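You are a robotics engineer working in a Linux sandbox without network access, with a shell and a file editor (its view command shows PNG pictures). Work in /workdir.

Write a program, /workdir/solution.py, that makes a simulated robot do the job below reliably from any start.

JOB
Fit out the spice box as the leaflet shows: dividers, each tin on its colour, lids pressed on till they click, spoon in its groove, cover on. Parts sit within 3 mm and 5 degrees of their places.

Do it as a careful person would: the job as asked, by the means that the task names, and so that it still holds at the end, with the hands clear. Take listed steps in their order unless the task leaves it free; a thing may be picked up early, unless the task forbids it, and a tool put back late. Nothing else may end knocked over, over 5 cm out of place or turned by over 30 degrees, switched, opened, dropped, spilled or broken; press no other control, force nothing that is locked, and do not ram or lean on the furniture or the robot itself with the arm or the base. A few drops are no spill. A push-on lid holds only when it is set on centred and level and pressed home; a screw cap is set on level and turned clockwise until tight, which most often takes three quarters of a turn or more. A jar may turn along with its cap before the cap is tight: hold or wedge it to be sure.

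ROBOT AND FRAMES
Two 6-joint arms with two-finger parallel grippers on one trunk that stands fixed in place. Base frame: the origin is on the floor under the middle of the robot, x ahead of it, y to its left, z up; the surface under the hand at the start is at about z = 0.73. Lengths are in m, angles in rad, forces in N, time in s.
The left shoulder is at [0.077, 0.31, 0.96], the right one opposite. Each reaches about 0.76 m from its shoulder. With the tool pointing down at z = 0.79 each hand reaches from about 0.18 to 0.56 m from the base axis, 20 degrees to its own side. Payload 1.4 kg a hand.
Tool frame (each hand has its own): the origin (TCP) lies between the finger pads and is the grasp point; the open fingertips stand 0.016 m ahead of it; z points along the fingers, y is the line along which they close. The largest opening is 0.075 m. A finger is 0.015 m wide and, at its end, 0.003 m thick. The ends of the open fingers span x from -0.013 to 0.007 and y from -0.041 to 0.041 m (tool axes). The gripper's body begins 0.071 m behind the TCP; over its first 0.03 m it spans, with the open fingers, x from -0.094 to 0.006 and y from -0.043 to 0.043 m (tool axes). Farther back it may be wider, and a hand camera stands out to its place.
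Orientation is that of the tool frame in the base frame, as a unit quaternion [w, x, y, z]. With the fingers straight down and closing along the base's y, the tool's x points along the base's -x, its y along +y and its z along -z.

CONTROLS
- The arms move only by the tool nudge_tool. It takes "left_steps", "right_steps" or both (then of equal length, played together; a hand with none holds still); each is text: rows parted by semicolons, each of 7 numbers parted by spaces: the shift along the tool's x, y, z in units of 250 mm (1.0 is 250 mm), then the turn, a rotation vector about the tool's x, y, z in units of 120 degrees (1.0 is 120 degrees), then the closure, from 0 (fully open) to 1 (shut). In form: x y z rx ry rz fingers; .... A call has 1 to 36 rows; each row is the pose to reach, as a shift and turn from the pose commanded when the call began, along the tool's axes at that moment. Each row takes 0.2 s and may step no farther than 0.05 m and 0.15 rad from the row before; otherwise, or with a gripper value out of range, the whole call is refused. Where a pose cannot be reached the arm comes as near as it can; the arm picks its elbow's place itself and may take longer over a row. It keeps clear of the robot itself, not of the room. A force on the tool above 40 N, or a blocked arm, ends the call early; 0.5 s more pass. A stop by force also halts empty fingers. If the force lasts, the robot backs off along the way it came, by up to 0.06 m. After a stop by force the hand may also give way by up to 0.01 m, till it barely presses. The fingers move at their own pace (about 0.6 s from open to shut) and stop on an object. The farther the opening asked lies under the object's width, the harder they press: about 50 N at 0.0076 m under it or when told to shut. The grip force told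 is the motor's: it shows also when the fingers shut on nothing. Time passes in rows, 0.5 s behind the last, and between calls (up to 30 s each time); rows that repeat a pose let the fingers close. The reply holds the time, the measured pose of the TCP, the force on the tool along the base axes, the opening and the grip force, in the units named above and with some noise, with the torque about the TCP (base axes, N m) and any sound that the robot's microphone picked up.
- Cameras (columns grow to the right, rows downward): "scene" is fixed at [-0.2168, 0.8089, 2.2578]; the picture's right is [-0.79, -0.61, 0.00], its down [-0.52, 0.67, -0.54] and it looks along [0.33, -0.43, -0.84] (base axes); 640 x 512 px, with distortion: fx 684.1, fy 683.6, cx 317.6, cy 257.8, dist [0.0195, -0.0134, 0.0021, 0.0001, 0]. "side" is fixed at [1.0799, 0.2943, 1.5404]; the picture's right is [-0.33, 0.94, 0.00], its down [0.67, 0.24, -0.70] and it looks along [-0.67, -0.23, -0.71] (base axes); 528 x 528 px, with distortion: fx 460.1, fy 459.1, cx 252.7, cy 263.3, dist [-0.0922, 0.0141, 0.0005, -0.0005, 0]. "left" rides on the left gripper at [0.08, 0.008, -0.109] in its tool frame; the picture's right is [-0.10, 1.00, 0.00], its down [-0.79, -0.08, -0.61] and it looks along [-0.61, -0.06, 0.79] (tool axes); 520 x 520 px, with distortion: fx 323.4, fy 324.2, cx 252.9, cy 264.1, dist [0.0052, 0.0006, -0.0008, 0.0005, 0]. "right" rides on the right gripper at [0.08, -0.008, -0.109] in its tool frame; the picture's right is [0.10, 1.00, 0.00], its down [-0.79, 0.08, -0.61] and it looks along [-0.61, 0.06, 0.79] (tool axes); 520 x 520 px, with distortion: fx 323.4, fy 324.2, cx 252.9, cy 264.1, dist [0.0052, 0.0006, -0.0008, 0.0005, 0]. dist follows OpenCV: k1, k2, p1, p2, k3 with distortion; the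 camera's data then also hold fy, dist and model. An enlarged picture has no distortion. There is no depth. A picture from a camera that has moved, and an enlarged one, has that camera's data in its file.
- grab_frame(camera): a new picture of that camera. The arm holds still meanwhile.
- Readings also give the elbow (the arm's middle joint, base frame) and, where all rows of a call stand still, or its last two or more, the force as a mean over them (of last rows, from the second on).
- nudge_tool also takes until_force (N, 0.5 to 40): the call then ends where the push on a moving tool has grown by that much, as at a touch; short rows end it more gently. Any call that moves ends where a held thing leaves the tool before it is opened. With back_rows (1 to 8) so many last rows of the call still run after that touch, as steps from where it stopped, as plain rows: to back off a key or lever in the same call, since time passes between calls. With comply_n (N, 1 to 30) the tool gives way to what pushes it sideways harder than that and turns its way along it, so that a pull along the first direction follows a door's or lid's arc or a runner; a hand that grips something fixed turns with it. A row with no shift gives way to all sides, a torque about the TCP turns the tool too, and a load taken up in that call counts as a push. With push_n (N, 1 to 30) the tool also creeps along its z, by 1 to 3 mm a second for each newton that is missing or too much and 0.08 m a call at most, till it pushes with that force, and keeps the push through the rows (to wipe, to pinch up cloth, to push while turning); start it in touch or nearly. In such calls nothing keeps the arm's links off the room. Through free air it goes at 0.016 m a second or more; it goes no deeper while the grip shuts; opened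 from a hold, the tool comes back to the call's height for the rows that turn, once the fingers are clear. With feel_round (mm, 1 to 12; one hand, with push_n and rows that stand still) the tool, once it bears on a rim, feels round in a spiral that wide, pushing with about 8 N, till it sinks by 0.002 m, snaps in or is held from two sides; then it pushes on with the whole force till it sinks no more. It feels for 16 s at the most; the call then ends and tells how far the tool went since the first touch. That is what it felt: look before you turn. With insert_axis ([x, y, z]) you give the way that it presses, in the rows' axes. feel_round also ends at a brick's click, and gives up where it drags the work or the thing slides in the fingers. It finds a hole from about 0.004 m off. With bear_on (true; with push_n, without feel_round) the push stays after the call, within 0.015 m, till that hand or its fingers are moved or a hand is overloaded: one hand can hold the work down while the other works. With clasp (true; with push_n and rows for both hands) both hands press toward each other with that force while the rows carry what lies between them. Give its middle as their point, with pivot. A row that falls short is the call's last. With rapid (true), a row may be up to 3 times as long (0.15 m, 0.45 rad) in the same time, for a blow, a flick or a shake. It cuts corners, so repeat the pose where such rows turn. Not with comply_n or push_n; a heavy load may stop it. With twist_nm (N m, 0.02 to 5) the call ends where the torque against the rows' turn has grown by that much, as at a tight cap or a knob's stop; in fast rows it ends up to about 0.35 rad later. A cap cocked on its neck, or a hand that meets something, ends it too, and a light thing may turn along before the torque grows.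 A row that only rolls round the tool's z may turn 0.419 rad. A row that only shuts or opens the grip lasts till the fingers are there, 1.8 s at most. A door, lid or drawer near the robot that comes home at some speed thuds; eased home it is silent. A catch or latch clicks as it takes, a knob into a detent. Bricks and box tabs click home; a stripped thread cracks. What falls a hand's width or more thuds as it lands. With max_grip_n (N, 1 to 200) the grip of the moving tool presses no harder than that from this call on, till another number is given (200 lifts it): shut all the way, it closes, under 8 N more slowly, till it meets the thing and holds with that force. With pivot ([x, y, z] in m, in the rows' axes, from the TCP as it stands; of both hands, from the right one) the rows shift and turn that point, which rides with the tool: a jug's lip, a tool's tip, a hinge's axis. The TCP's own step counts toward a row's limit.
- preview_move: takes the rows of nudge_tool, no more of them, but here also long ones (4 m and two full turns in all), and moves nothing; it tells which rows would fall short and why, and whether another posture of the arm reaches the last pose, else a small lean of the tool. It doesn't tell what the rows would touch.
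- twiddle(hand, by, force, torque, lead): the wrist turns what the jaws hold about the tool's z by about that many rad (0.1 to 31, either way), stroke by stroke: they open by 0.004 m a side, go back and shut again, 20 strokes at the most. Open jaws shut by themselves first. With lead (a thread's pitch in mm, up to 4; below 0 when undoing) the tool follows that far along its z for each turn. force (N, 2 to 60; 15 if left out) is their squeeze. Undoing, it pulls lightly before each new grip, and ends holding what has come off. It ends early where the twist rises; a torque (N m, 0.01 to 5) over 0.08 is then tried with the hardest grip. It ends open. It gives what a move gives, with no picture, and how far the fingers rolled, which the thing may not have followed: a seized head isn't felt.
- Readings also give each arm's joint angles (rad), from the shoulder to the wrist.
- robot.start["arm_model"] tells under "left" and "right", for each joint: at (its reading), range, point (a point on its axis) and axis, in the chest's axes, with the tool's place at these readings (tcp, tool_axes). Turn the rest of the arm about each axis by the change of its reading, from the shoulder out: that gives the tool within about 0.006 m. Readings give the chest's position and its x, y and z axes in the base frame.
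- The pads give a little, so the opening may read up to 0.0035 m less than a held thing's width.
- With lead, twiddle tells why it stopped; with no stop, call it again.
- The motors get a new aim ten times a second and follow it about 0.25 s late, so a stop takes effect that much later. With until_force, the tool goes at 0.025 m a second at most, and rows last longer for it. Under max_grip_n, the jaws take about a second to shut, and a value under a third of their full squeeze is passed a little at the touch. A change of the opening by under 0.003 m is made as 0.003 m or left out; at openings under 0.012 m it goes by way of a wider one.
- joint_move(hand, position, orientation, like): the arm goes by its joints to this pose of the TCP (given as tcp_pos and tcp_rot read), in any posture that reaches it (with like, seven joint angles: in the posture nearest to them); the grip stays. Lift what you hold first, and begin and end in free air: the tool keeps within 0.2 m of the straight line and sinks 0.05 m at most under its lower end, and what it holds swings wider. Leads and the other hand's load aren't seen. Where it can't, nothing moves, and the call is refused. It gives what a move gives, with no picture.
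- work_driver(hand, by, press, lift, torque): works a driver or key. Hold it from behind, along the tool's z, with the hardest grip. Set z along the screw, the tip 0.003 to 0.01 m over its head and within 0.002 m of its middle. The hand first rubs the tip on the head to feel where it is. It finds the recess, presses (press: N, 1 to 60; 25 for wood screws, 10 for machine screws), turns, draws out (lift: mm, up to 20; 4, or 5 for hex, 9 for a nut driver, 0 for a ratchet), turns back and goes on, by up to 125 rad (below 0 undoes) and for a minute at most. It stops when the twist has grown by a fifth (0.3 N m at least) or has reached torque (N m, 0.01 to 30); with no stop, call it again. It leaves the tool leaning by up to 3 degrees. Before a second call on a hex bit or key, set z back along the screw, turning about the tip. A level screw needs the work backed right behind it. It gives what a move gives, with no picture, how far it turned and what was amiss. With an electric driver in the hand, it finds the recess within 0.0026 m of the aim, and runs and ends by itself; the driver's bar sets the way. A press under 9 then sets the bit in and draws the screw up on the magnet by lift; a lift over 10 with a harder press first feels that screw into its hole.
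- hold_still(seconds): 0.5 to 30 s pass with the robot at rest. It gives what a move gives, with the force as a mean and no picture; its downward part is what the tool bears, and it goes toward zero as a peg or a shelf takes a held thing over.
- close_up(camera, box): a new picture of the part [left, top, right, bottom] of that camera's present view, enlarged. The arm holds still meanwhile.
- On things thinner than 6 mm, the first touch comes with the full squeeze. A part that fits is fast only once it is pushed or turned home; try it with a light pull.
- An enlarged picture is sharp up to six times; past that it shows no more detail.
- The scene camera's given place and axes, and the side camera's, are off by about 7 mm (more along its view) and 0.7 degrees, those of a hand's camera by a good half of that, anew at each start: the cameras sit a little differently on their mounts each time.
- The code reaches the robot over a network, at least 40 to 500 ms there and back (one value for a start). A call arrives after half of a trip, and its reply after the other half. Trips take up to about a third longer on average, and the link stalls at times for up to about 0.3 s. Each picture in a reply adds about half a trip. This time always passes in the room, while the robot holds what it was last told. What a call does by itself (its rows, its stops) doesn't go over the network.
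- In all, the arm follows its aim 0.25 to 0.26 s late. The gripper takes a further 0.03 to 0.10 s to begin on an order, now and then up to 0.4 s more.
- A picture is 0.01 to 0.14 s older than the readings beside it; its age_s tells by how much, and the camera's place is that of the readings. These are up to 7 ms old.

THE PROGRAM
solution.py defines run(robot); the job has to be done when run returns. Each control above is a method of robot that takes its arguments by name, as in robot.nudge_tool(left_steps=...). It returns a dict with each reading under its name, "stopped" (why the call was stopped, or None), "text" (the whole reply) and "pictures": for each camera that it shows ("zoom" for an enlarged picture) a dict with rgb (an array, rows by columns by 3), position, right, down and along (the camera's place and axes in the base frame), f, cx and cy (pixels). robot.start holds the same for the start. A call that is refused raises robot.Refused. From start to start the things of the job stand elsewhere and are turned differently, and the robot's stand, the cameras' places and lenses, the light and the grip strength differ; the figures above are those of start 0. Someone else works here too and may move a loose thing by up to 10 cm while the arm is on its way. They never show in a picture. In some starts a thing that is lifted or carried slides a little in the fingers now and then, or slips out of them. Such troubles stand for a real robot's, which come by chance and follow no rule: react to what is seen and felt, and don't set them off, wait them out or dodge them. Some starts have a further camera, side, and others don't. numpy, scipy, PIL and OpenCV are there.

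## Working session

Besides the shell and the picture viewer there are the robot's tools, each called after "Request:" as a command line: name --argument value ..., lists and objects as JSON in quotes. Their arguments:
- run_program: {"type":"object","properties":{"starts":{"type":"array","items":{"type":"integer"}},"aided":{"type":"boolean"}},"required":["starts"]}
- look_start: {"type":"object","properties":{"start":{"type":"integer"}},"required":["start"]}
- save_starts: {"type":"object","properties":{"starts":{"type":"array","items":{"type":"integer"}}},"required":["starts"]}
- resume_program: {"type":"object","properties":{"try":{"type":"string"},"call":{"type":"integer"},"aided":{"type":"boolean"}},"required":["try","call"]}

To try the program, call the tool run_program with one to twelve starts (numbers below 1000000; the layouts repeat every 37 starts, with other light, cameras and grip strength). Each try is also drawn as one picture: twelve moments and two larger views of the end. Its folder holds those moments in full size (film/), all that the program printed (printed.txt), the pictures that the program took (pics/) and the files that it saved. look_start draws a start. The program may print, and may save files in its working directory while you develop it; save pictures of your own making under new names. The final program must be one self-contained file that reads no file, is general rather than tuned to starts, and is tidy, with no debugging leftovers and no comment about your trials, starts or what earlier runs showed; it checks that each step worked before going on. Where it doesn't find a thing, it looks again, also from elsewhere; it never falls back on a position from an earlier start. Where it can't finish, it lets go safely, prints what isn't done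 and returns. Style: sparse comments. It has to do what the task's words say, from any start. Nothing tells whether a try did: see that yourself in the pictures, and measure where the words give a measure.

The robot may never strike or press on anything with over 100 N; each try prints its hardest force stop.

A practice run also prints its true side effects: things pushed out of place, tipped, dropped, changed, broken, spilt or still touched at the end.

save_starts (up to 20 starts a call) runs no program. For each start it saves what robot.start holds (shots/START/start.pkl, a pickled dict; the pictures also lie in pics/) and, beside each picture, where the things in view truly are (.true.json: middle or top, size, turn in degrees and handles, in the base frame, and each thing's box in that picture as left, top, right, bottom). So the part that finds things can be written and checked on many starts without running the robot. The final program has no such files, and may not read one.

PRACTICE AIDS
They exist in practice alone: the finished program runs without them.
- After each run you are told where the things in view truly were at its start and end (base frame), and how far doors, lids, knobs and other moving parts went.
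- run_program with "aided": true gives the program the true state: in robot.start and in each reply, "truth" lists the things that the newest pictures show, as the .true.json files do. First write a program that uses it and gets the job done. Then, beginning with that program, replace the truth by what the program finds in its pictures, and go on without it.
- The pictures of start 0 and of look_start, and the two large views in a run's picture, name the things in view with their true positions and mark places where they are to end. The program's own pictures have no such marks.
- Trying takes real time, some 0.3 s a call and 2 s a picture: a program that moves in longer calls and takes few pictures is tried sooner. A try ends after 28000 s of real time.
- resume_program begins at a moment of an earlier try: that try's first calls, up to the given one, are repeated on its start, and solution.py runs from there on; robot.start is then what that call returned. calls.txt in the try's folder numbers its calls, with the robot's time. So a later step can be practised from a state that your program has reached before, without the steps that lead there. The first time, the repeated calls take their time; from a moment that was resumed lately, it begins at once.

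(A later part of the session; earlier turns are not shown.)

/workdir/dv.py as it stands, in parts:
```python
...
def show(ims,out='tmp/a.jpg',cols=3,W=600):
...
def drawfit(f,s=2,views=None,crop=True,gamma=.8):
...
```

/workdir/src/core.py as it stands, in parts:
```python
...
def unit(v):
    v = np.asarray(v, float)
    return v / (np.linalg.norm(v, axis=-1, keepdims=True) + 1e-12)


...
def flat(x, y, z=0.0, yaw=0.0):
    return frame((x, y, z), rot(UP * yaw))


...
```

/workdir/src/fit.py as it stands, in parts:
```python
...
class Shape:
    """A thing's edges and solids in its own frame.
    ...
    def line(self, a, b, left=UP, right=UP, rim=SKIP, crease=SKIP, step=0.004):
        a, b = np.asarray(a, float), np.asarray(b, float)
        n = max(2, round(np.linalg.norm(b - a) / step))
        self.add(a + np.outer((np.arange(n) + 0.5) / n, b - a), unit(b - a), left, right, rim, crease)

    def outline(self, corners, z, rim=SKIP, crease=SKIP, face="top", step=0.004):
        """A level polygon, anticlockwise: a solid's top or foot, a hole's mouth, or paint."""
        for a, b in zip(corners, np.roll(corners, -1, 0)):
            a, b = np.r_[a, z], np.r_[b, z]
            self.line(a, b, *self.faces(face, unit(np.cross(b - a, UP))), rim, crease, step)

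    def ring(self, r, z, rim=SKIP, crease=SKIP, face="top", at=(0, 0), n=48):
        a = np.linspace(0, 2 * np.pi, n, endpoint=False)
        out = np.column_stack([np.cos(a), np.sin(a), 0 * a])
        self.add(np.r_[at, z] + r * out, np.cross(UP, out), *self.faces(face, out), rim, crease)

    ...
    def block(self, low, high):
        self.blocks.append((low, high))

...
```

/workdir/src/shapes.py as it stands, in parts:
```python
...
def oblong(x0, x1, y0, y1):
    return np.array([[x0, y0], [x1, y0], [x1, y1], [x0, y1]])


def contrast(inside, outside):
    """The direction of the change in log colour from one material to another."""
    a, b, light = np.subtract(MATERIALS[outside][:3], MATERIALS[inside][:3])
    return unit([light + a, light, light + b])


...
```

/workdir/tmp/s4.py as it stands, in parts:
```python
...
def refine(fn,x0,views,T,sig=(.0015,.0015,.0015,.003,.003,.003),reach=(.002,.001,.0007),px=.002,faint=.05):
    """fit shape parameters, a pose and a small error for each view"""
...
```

View /workdir/tmp/a.jpg

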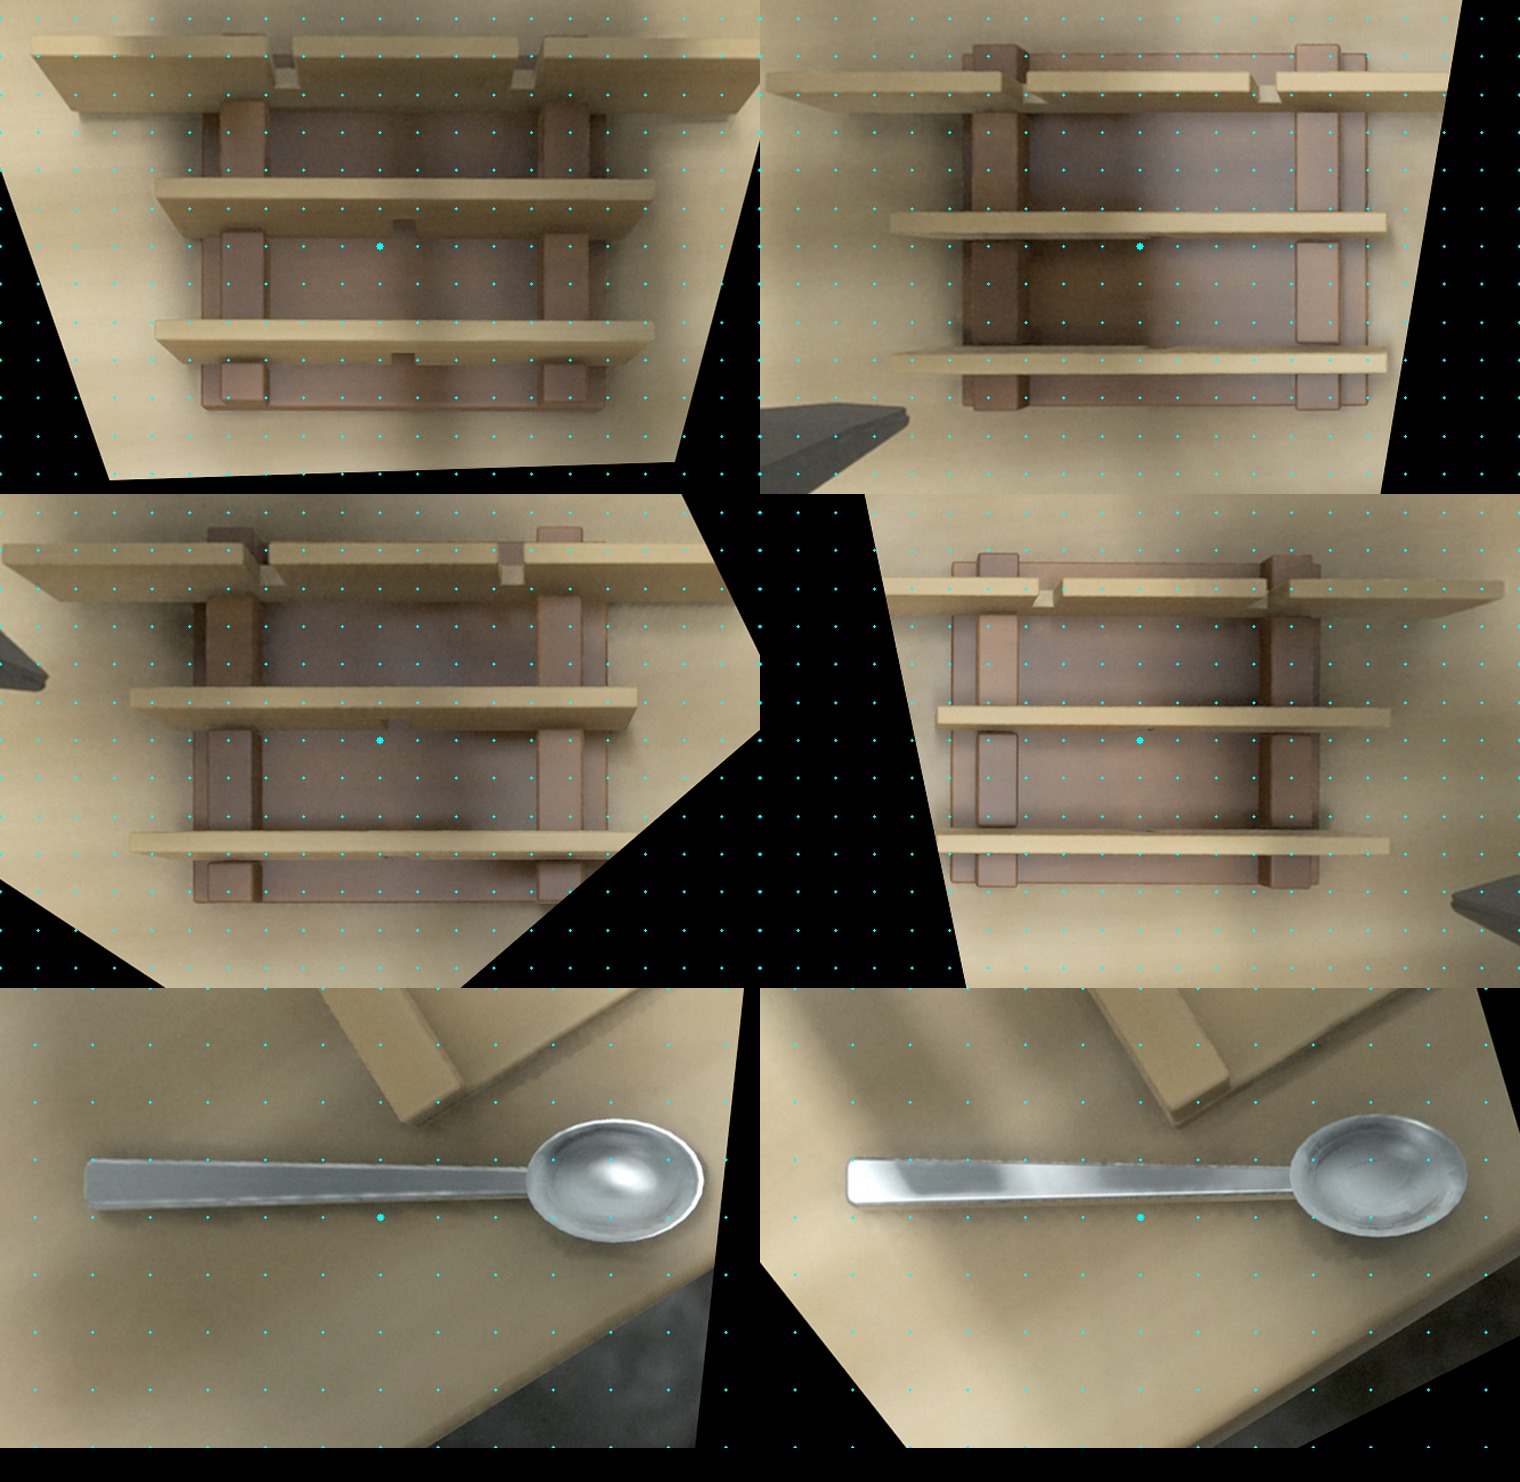

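```bash
cd /workdir; cat > tmp/s7.py <<'E'
from tmp.s6 import *
np.set_printoptions(precision=2)
BT=contrast('brown','table')
def rack(x):
    s=Shape(); a,b,h,r0,r1,hr,L,l,w,H,y1=x
    s.outline(oblong(-a,a,-b,b),h,rim=BT,step=.005)
    for sx in(1,-1):
        for y0,y2 in((-b,-.0375),(-.0305,-.0035),(.0035,.0305),(.0375,b)):
            xs=sorted((sx*r0,sx*r1)); s.outline(oblong(*xs,y0,y2),hr,crease=-LIGHTER,rim=ANY,step=.0047); s.block((xs[0]+.001,y0+.001,0),(xs[1]-.001,y2-.001,.014))
    for y,hl in((y1,L),(0,l),(-y1,l)):
        s.outline(oblong(-hl,hl,y-w,y+w),H,rim=-LIGHTER,crease=-LIGHTER,step=.0051); s.block((-hl+.001,y-.002,.006),(hl-.001,y+.002,.031))
    s.block((-.052,-.044,0),(.052,.044,.005))
    return s
x0=np.array([54,46,6,36.5,47.5,17,90,60,2.5,32,34])/1e3
vs=[V[k] for k in('018','023','028','033','038')]
T=Fit(vs,rack(x0),R,[.01,.01,.001,.001,.001,.05],search=[.012,.012,0,0,0,.04]).T
x,T,Ts=refine(rack,x0,vs,T,reach=(.0025,.0015,.001)); print('rack',x*1e3,T[:3,3]); ims=[]
for v,Tv in list(zip(vs,Ts))[:3]: ims+=drawfit(Fit([v],rack(x),Tv,[1e-5]*6,reach=(.001,)),1.5)
def spoon(x):
    s=Shape(); x0,w0,w1,h0,h1,cx,a,b,hb=x
    c=[[x0,-w0,h0],[.023,-w1,h1],[.023,w1,h1],[x0,w0,h0]]
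    for i in(0,2,3): s.line(c[i],c[(i+1)%4],crease=WARMER,step=.00301)
    for t in np.linspace(-2.8,2.8,30): s.add(np.array([[cx+a*np.cos(t),b*np.sin(t),hb]]),unit([-a*np.sin(t),b*np.cos(t),0]),UP,UP,SKIP,WARMER)
    return s
x0=np.array([-54,4.2,2.2,3,3,38.7,15.3,10.5,6])/1e3
vs=[V[k] for k in('055','060','065')]
T=Fit(vs,spoon(x0),S,[.01,.01,.001,.001,.001,.05],search=[.012,.012,0,0,0,.04]).T
x,T,Ts=refine(spoon,x0,vs,T,px=.004,sig=(.003,.003,.0007,.002,.002,.003)); print('spoon',x*1e3,T[:3,3])
for v,Tv in list(zip(vs,Ts))[:3]: ims+=drawfit(Fit([v],spoon(x),Tv,[1e-5]*6,reach=(.001,)),2)
def cover(x):
    s=Shape(); a,b,H,ga,gb,w,rb,rk,hk=x
    s.outline(oblong(-a,a,-b,b),H,rim=LIGHTER,crease=-LIGHTER,step=.00501)
    s.outline(oblong(-ga,ga,-gb,gb),H,crease=-LIGHTER,face='paint',step=.00501); s.outline(oblong(-ga+w,ga-w,-gb+w,gb-w),H,crease=LIGHTER,face='paint',step=.00501)
    s.ring(rb,H+.001,crease=-LIGHTER,face='paint',n=24); s.ring(rk,hk,rim=-LIGHTER,n=24); s.drums.append((.008,.05,.073))
    return s
x0=np.array([99.5,87.75,50,88,76,2,12,9,74])/1e3
vs=[V[k] for k in('069','070','017','022','027','032')]
C=flat(.614,.468,.73,np.radians(86.5))
T=Fit(vs,cover(x0),C,[.01,.01,.001,.001,.001,.05],search=[.012,.012,0,0,0,.04]).T
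x,T,Ts=refine(cover,x0,vs,T,px=.006,reach=(.006,.004,.002,.001)); print('cover',x*1e3,T[:3,3])
for v,Tv in list(zip(vs,Ts))[:3]: ims+=drawfit(Fit([v],cover(x),Tv,[1e-5]*6,reach=(.001,)),1.5)
show(ims,cols=3,W=500)
E
./py tmp/s7.py
```

```text
rack [55.27 48.53  3.77 36.82 48.34 12.46 91.03 60.92  2.41 28.59 34.63] [0.41 0.4  0.73]
spoon [-53.76   4.24   2.37   2.49   3.4   38.23  15.17  10.55   6.17] [0.31 0.19 0.73]
cover [98.03 88.58 51.17 87.   76.81  2.43 13.99 11.21 73.91] [0.62 0.46 0.73]
```

View /workdir/tmp/a.jpg

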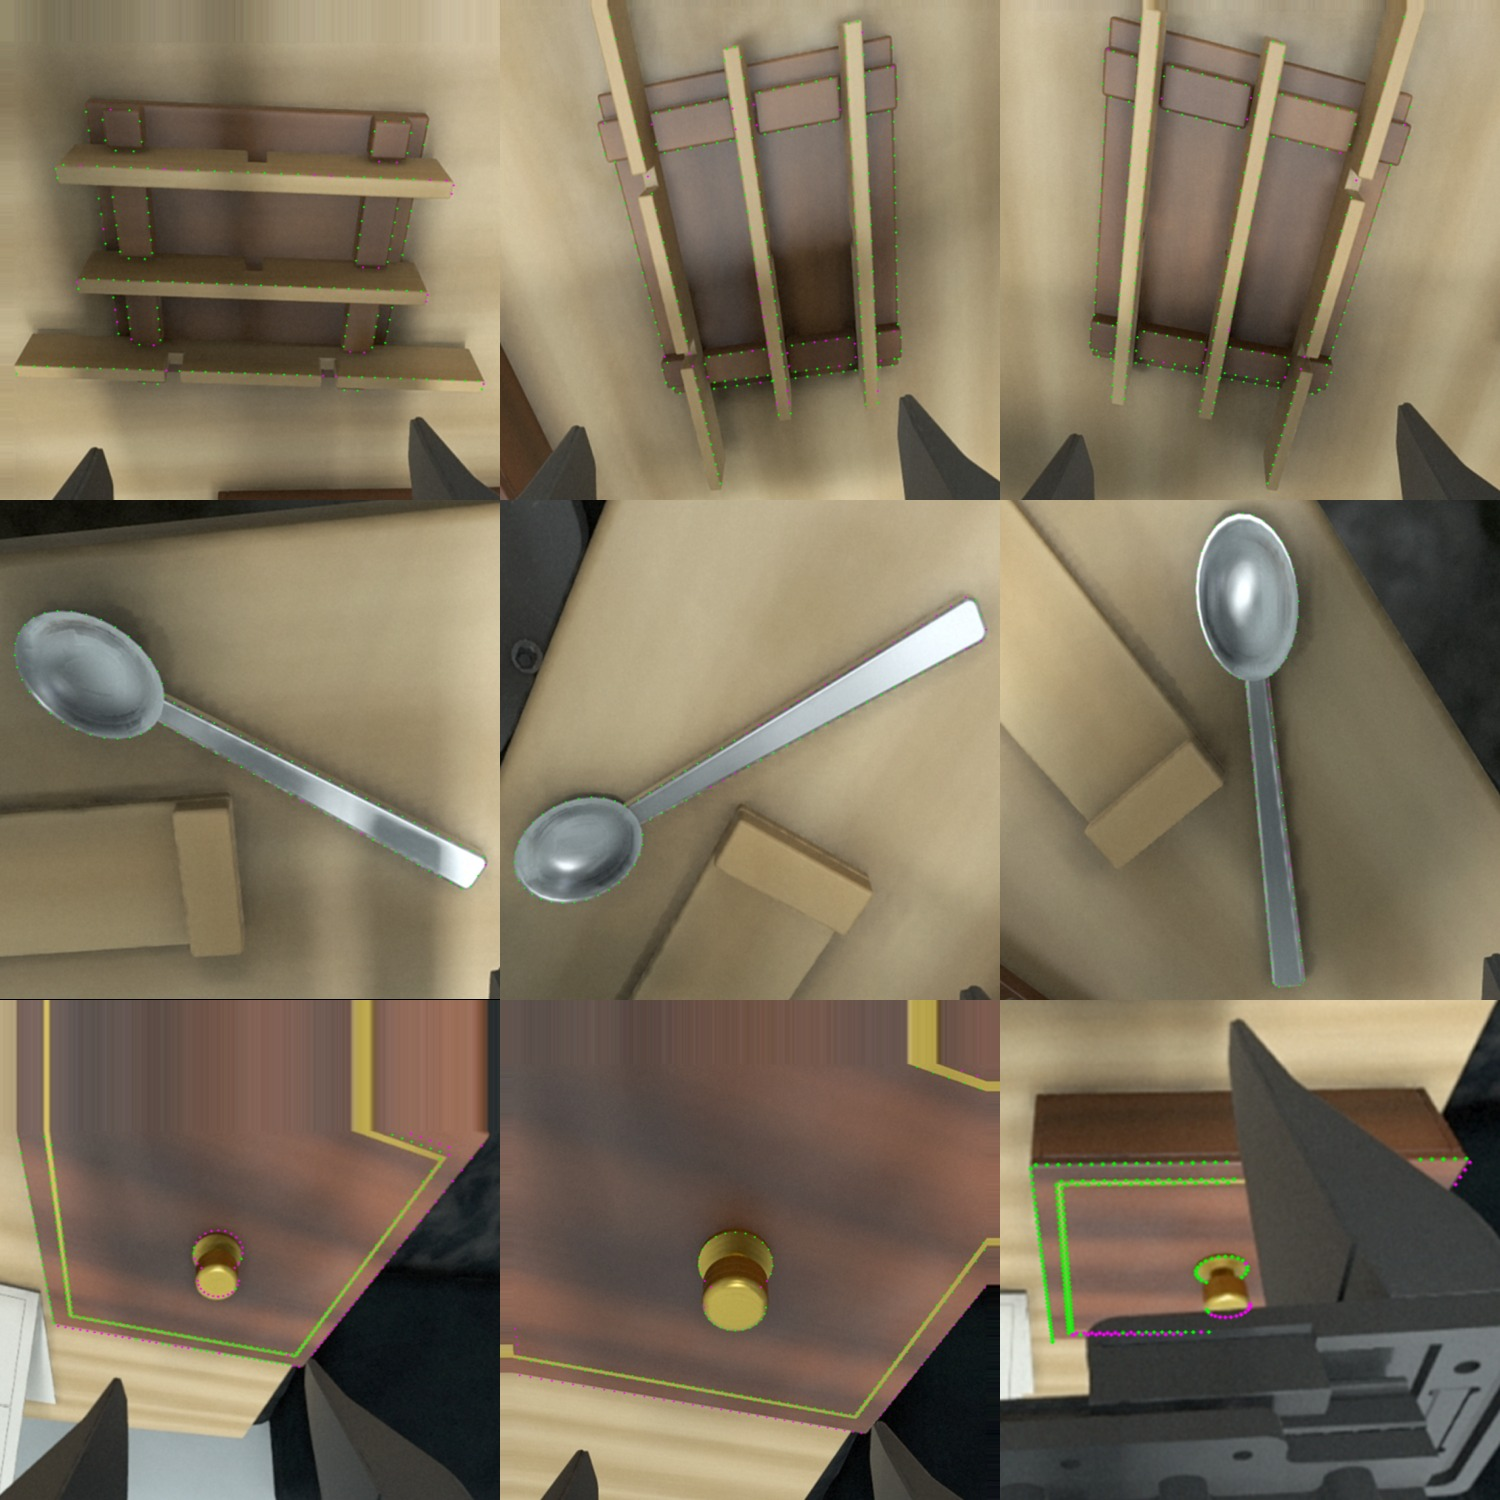

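```bash
cd /workdir && ls && ls src tmp runs && cat src/core.py src/kin.py
```

```text
__pycache__
dev0.py
dev1.py
devkit.py
dv.py
off.py
pics
py
runs
shots
solution.py
src
start0
tmp
runs:
002_start1
004_start4
005_start4
006_start4
007_start4
008_start4
009_start4
010_start4
011_start11
011_start31
012_start0
012_start1
012_start12
012_start13
012_start18
012_start20
012_start21
012_start23
012_start3
012_start8

src:
__pycache__
arm.py
calib.py
core.py
find.py
fit.py
kin.py
plan0.py
shapes.py
tones.py

tmp:
a.jpg
a4.pkl
b.jpg
ba.pkl
ba.py
c1.py
f1.py
f2.py
f3.py
finger.pkl
k.py
k1.pkl
k1.py
k2.py
k3.py
k4.py
kd.pkl
kin0.py
m_left_0.jpg
m_left_12.jpg
m_left_24.jpg
m_left_36.jpg
m_right_0.jpg
m_right_12.jpg
m_right_24.jpg
m_right_36.jpg
m_scene_0.jpg
m_scene_12.jpg
m_scene_24.jpg
m_scene_36.jpg
m_side_0.jpg
m_side_12.jpg
m_side_24.jpg
m_side_36.jpg
mont.py
ortho.py
s4.py
s5.py
s6.py
s7.py
t1.py
t2.py
t3.py
t4.py
t5.py
t6.py
t7.py
tile.py
vv.pkl
xs.py
import cv2
import numpy as np
from scipy.spatial.transform import Rotation

UP = np.array([0.0, 0.0, 1.0])


def unit(v):
    v = np.asarray(v, float)
    return v / (np.linalg.norm(v, axis=-1, keepdims=True) + 1e-12)


def wrap(a, period=2 * np.pi):
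    return (a + period / 2) % period - period / 2


def rot(w):
    return cv2.Rodrigues(np.asarray(w, float).reshape(3, 1))[0]


def rotvec(R):
    return Rotation.from_matrix(R).as_rotvec()


def frame(p=(0, 0, 0), R=None):
    T = np.eye(4)
    T[:3, 3] = p
    if R is not None:
        T[:3, :3] = R
    return T


def flat(x, y, z=0.0, yaw=0.0):
    return frame((x, y, z), rot(UP * yaw))


def inv(T):
    return frame(-T[:3, :3].T @ T[:3, 3], T[:3, :3].T)


def apply(T, P):
    return np.asarray(P, float) @ T[:3, :3].T + T[:3, 3]


def twist(d):
    return frame(d[:3], rot(d[3:]))


def untwist(T):
    return np.r_[T[:3, 3], rotvec(T[:3, :3])]


def yaw_of(T):
    return float(np.arctan2(T[1, 0], T[0, 0]))


def tilt_of(T):
    return float(np.arccos(np.clip(abs(T[2, 2]), 0, 1)))


def orthonormal(R):
    U, _, Vt = np.linalg.svd(R)
    return U @ Vt


def from_quat(q):
    return Rotation.from_quat([q[1], q[2], q[3], q[0]]).as_matrix()


def to_quat(R):
    x, y, z, w = Rotation.from_matrix(R).as_quat()
    return [float(w), float(x), float(y), float(z)]


class View:
    """A picture with its lens and the camera's pose T in the base frame."""

    def __init__(self, pic):
        self.rgb = np.asarray(pic["rgb"])
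        self.img = self.rgb.astype(np.float32)
        self.h, self.w = self.rgb.shape[:2]
        self.f = np.array([pic["f"], pic.get("fy", pic["f"])], float)
        self.c = np.array([pic["cx"], pic["cy"]], float)
        self.dist = np.array(pic.get("dist", np.zeros(5)), float)
        axes = np.column_stack([pic["right"], pic["down"], pic["along"]])
        self.told = frame(pic["position"], orthonormal(axes))
        self.T = self.told
        self.blocked = np.zeros((self.h, self.w), np.uint8)
        self.maps = None

    def pixels(self, Pc):
        """Pixels of points given in the camera's frame."""
        xy = Pc[..., :2] / np.maximum(Pc[..., 2:], 1e-4)
        if self.dist.any():
            k1, k2, p1, p2, k3 = self.dist
            x, y = xy[..., 0], xy[..., 1]
            r2 = np.minimum(x * x + y * y, 2.0)
            s = 1 + r2 * (k1 + r2 * (k2 + r2 * k3))
            xy = np.stack([x * s + 2 * p1 * x * y + p2 * (r2 + 2 * x * x),
                           y * s + p1 * (r2 + 2 * y * y) + 2 * p2 * x * y], -1)
        return xy * self.f + self.c

    def project(self, P):
        return self.pixels(apply(inv(self.T), P))

    def bearings(self, uv):
        uv = np.asarray(uv, float)
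        xy = (uv - self.c) / self.f
        for _ in range(6 if self.dist.any() else 0):
            xy = xy + (uv - self.pixels(np.concatenate([xy, np.ones_like(xy[..., :1])], -1))) / self.f
        return np.concatenate([xy, np.ones_like(xy[..., :1])], -1)

    def on_plane(self, uv, z):
        d = self.bearings(uv) @ self.T[:3, :3].T
        return self.T[:3, 3] + d * (z - self.T[2, 3]) / np.minimum(d[..., 2:], -1e-3)

    def clear(self, uv):
        """Which pixels lie in the picture and not behind the gripper."""
        u, v = np.clip(uv[..., 0], 0, self.w - 1).astype(int), np.clip(uv[..., 1], 0, self.h - 1).astype(int)
        return (u > 1) & (u < self.w - 3) & (v > 1) & (v < self.h - 3) & (self.blocked[v, u] == 0)

    def sample(self, uv, img=None):
        img = self.img if img is None else img
        uv = np.asarray(uv, np.float32)
        n = uv.size // 2
        grid = np.zeros((max(1, -(-n // 1024)) * 1024, 2), np.float32)
        grid[:n] = uv.reshape(-1, 2)
        out = cv2.remap(img, grid.reshape(-1, 1024, 2), None, cv2.INTER_LINEAR, borderMode=cv2.BORDER_REPLICATE)
        return out.reshape((-1,) + img.shape[2:])[:n].reshape(uv.shape[:-1] + img.shape[2:])
from core import *  #dev

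MOUNT = {"left": twist([0.08, 0.00796, -0.11, -0.49665, -0.54731, 1.60136]),
         "right": twist([0.08, -0.00796, -0.11, -0.53415, -0.4831, 1.41528])}
JOINTS = [0, 1, 3, 4, 5, 6]
STRETCHED = np.array([0, np.pi / 2, 0, 0, np.pi / 2, 0])
DOWN = np.diag([-1.0, 1.0, -1.0])


def pointing(yaw, lean=0.0):
    """Tool axes with the camera looking toward yaw and the fingers leaning that way."""
    return rot(UP * yaw) @ rot([0, -lean, 0]) @ DOWN


class Chain:
    """One arm's kinematics as its motors know them."""

    def __init__(self, start, name):
        m = start["arm_model"][name]
        chest = np.round(start["chest position"], 3)
        self.at = np.array(m["at"])[JOINTS]
        self.range = np.array(m["range"])[JOINTS]
        self.point = np.array(m["point"])[JOINTS] + chest
        self.axis = unit(np.array(m["axis"])[JOINTS])
        self.tip = frame(np.array(m["tcp"]) + chest, orthonormal(np.array(m["tool_axes"]).T))
        links = self.links(STRETCHED)
        self.point = np.array([apply(T, p) for T, p in zip(links, self.point)])
        self.axis = np.round([T[:3, :3] @ a for T, a in zip(links, self.axis)])
        tip = links[-1] @ self.tip
        self.tip, self.at = frame(tip[:3, 3], np.round(tip[:3, :3])), STRETCHED
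        self.base = self.point[0, :2].copy()
        self.wrist = apply(inv(self.tip), [self.point[4, 0], self.point[5, 1], self.point[5, 2]])

    def links(self, q):
        T, out = np.eye(4), []
        for p, a, turn in zip(self.point, self.axis, q - self.at):
            R = rot(a * turn)
            T = T @ frame(p - R @ p, R)
            out.append(T)
        return out

    def fk(self, q):
        return self.links(q)[-1] @ self.tip

    def axes(self, q):
        links = self.links(q)
        return (np.array([apply(T, p) for T, p in zip(links, self.point)]),
                np.array([T[:3, :3] @ a for T, a in zip(links, self.axis)]), links[-1] @ self.tip)

    def jacobian(self, q):
        P, A, T = self.axes(q)
        return np.vstack([np.cross(A, T[:3, 3] - P).T, A.T])

    def joints(self, T):
        P = self.point
        W = apply(T, self.wrist)
        az = np.arctan2(W[1] - P[0, 1], W[0] - P[0, 0])
        R = rot(-UP * az) @ T[:3, :3]
        pitch, side = np.arctan2(-R[2, 2], R[0, 2]), np.arcsin(np.clip(R[1, 2], -1, 1))
        hand = P[4, 0] - P[3, 0]
        x = np.hypot(*(W[:2] - P[0, :2])) - (P[1, 0] - P[0, 0]) - hand * np.cos(pitch)
        z = W[2] - P[1, 2] + hand * np.sin(pitch)
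        a, fore = P[2, 0] - P[1, 0], P[3] - P[2]
        b = np.hypot(fore[0], fore[2])
        c = np.clip((x * x + z * z - a * a - b * b) / (2 * a * b), -1, 1)
        bend = np.arccos(c)
        upper = np.arctan2(-z, x) - np.arctan2(b * np.sin(bend), a + b * c)
        elbow = bend + np.arctan2(fore[2], fore[0])
        rest = (rot([0, pitch, 0]) @ rot(UP * side)).T @ R @ self.tip[:3, :3].T
        roll = np.arctan2(rest[2, 1], rest[1, 1])
        return STRETCHED + [az * self.axis[0, 2], upper, elbow, wrap(pitch - upper - elbow),
                            side * self.axis[4, 2], roll * self.axis[5, 0]]

    def ik(self, T, margin=0.01):
        """The joint angles for T, or None where they lie within the margin of a limit or of a straight elbow."""
        q, fore = self.joints(T), self.point[3] - self.point[2]
        free = np.all((q > self.range[:, 0] + margin) & (q < self.range[:, 1] - margin))
        return q if free and q[2] - np.arctan2(fore[2], fore[0]) > 4 * margin else None
```

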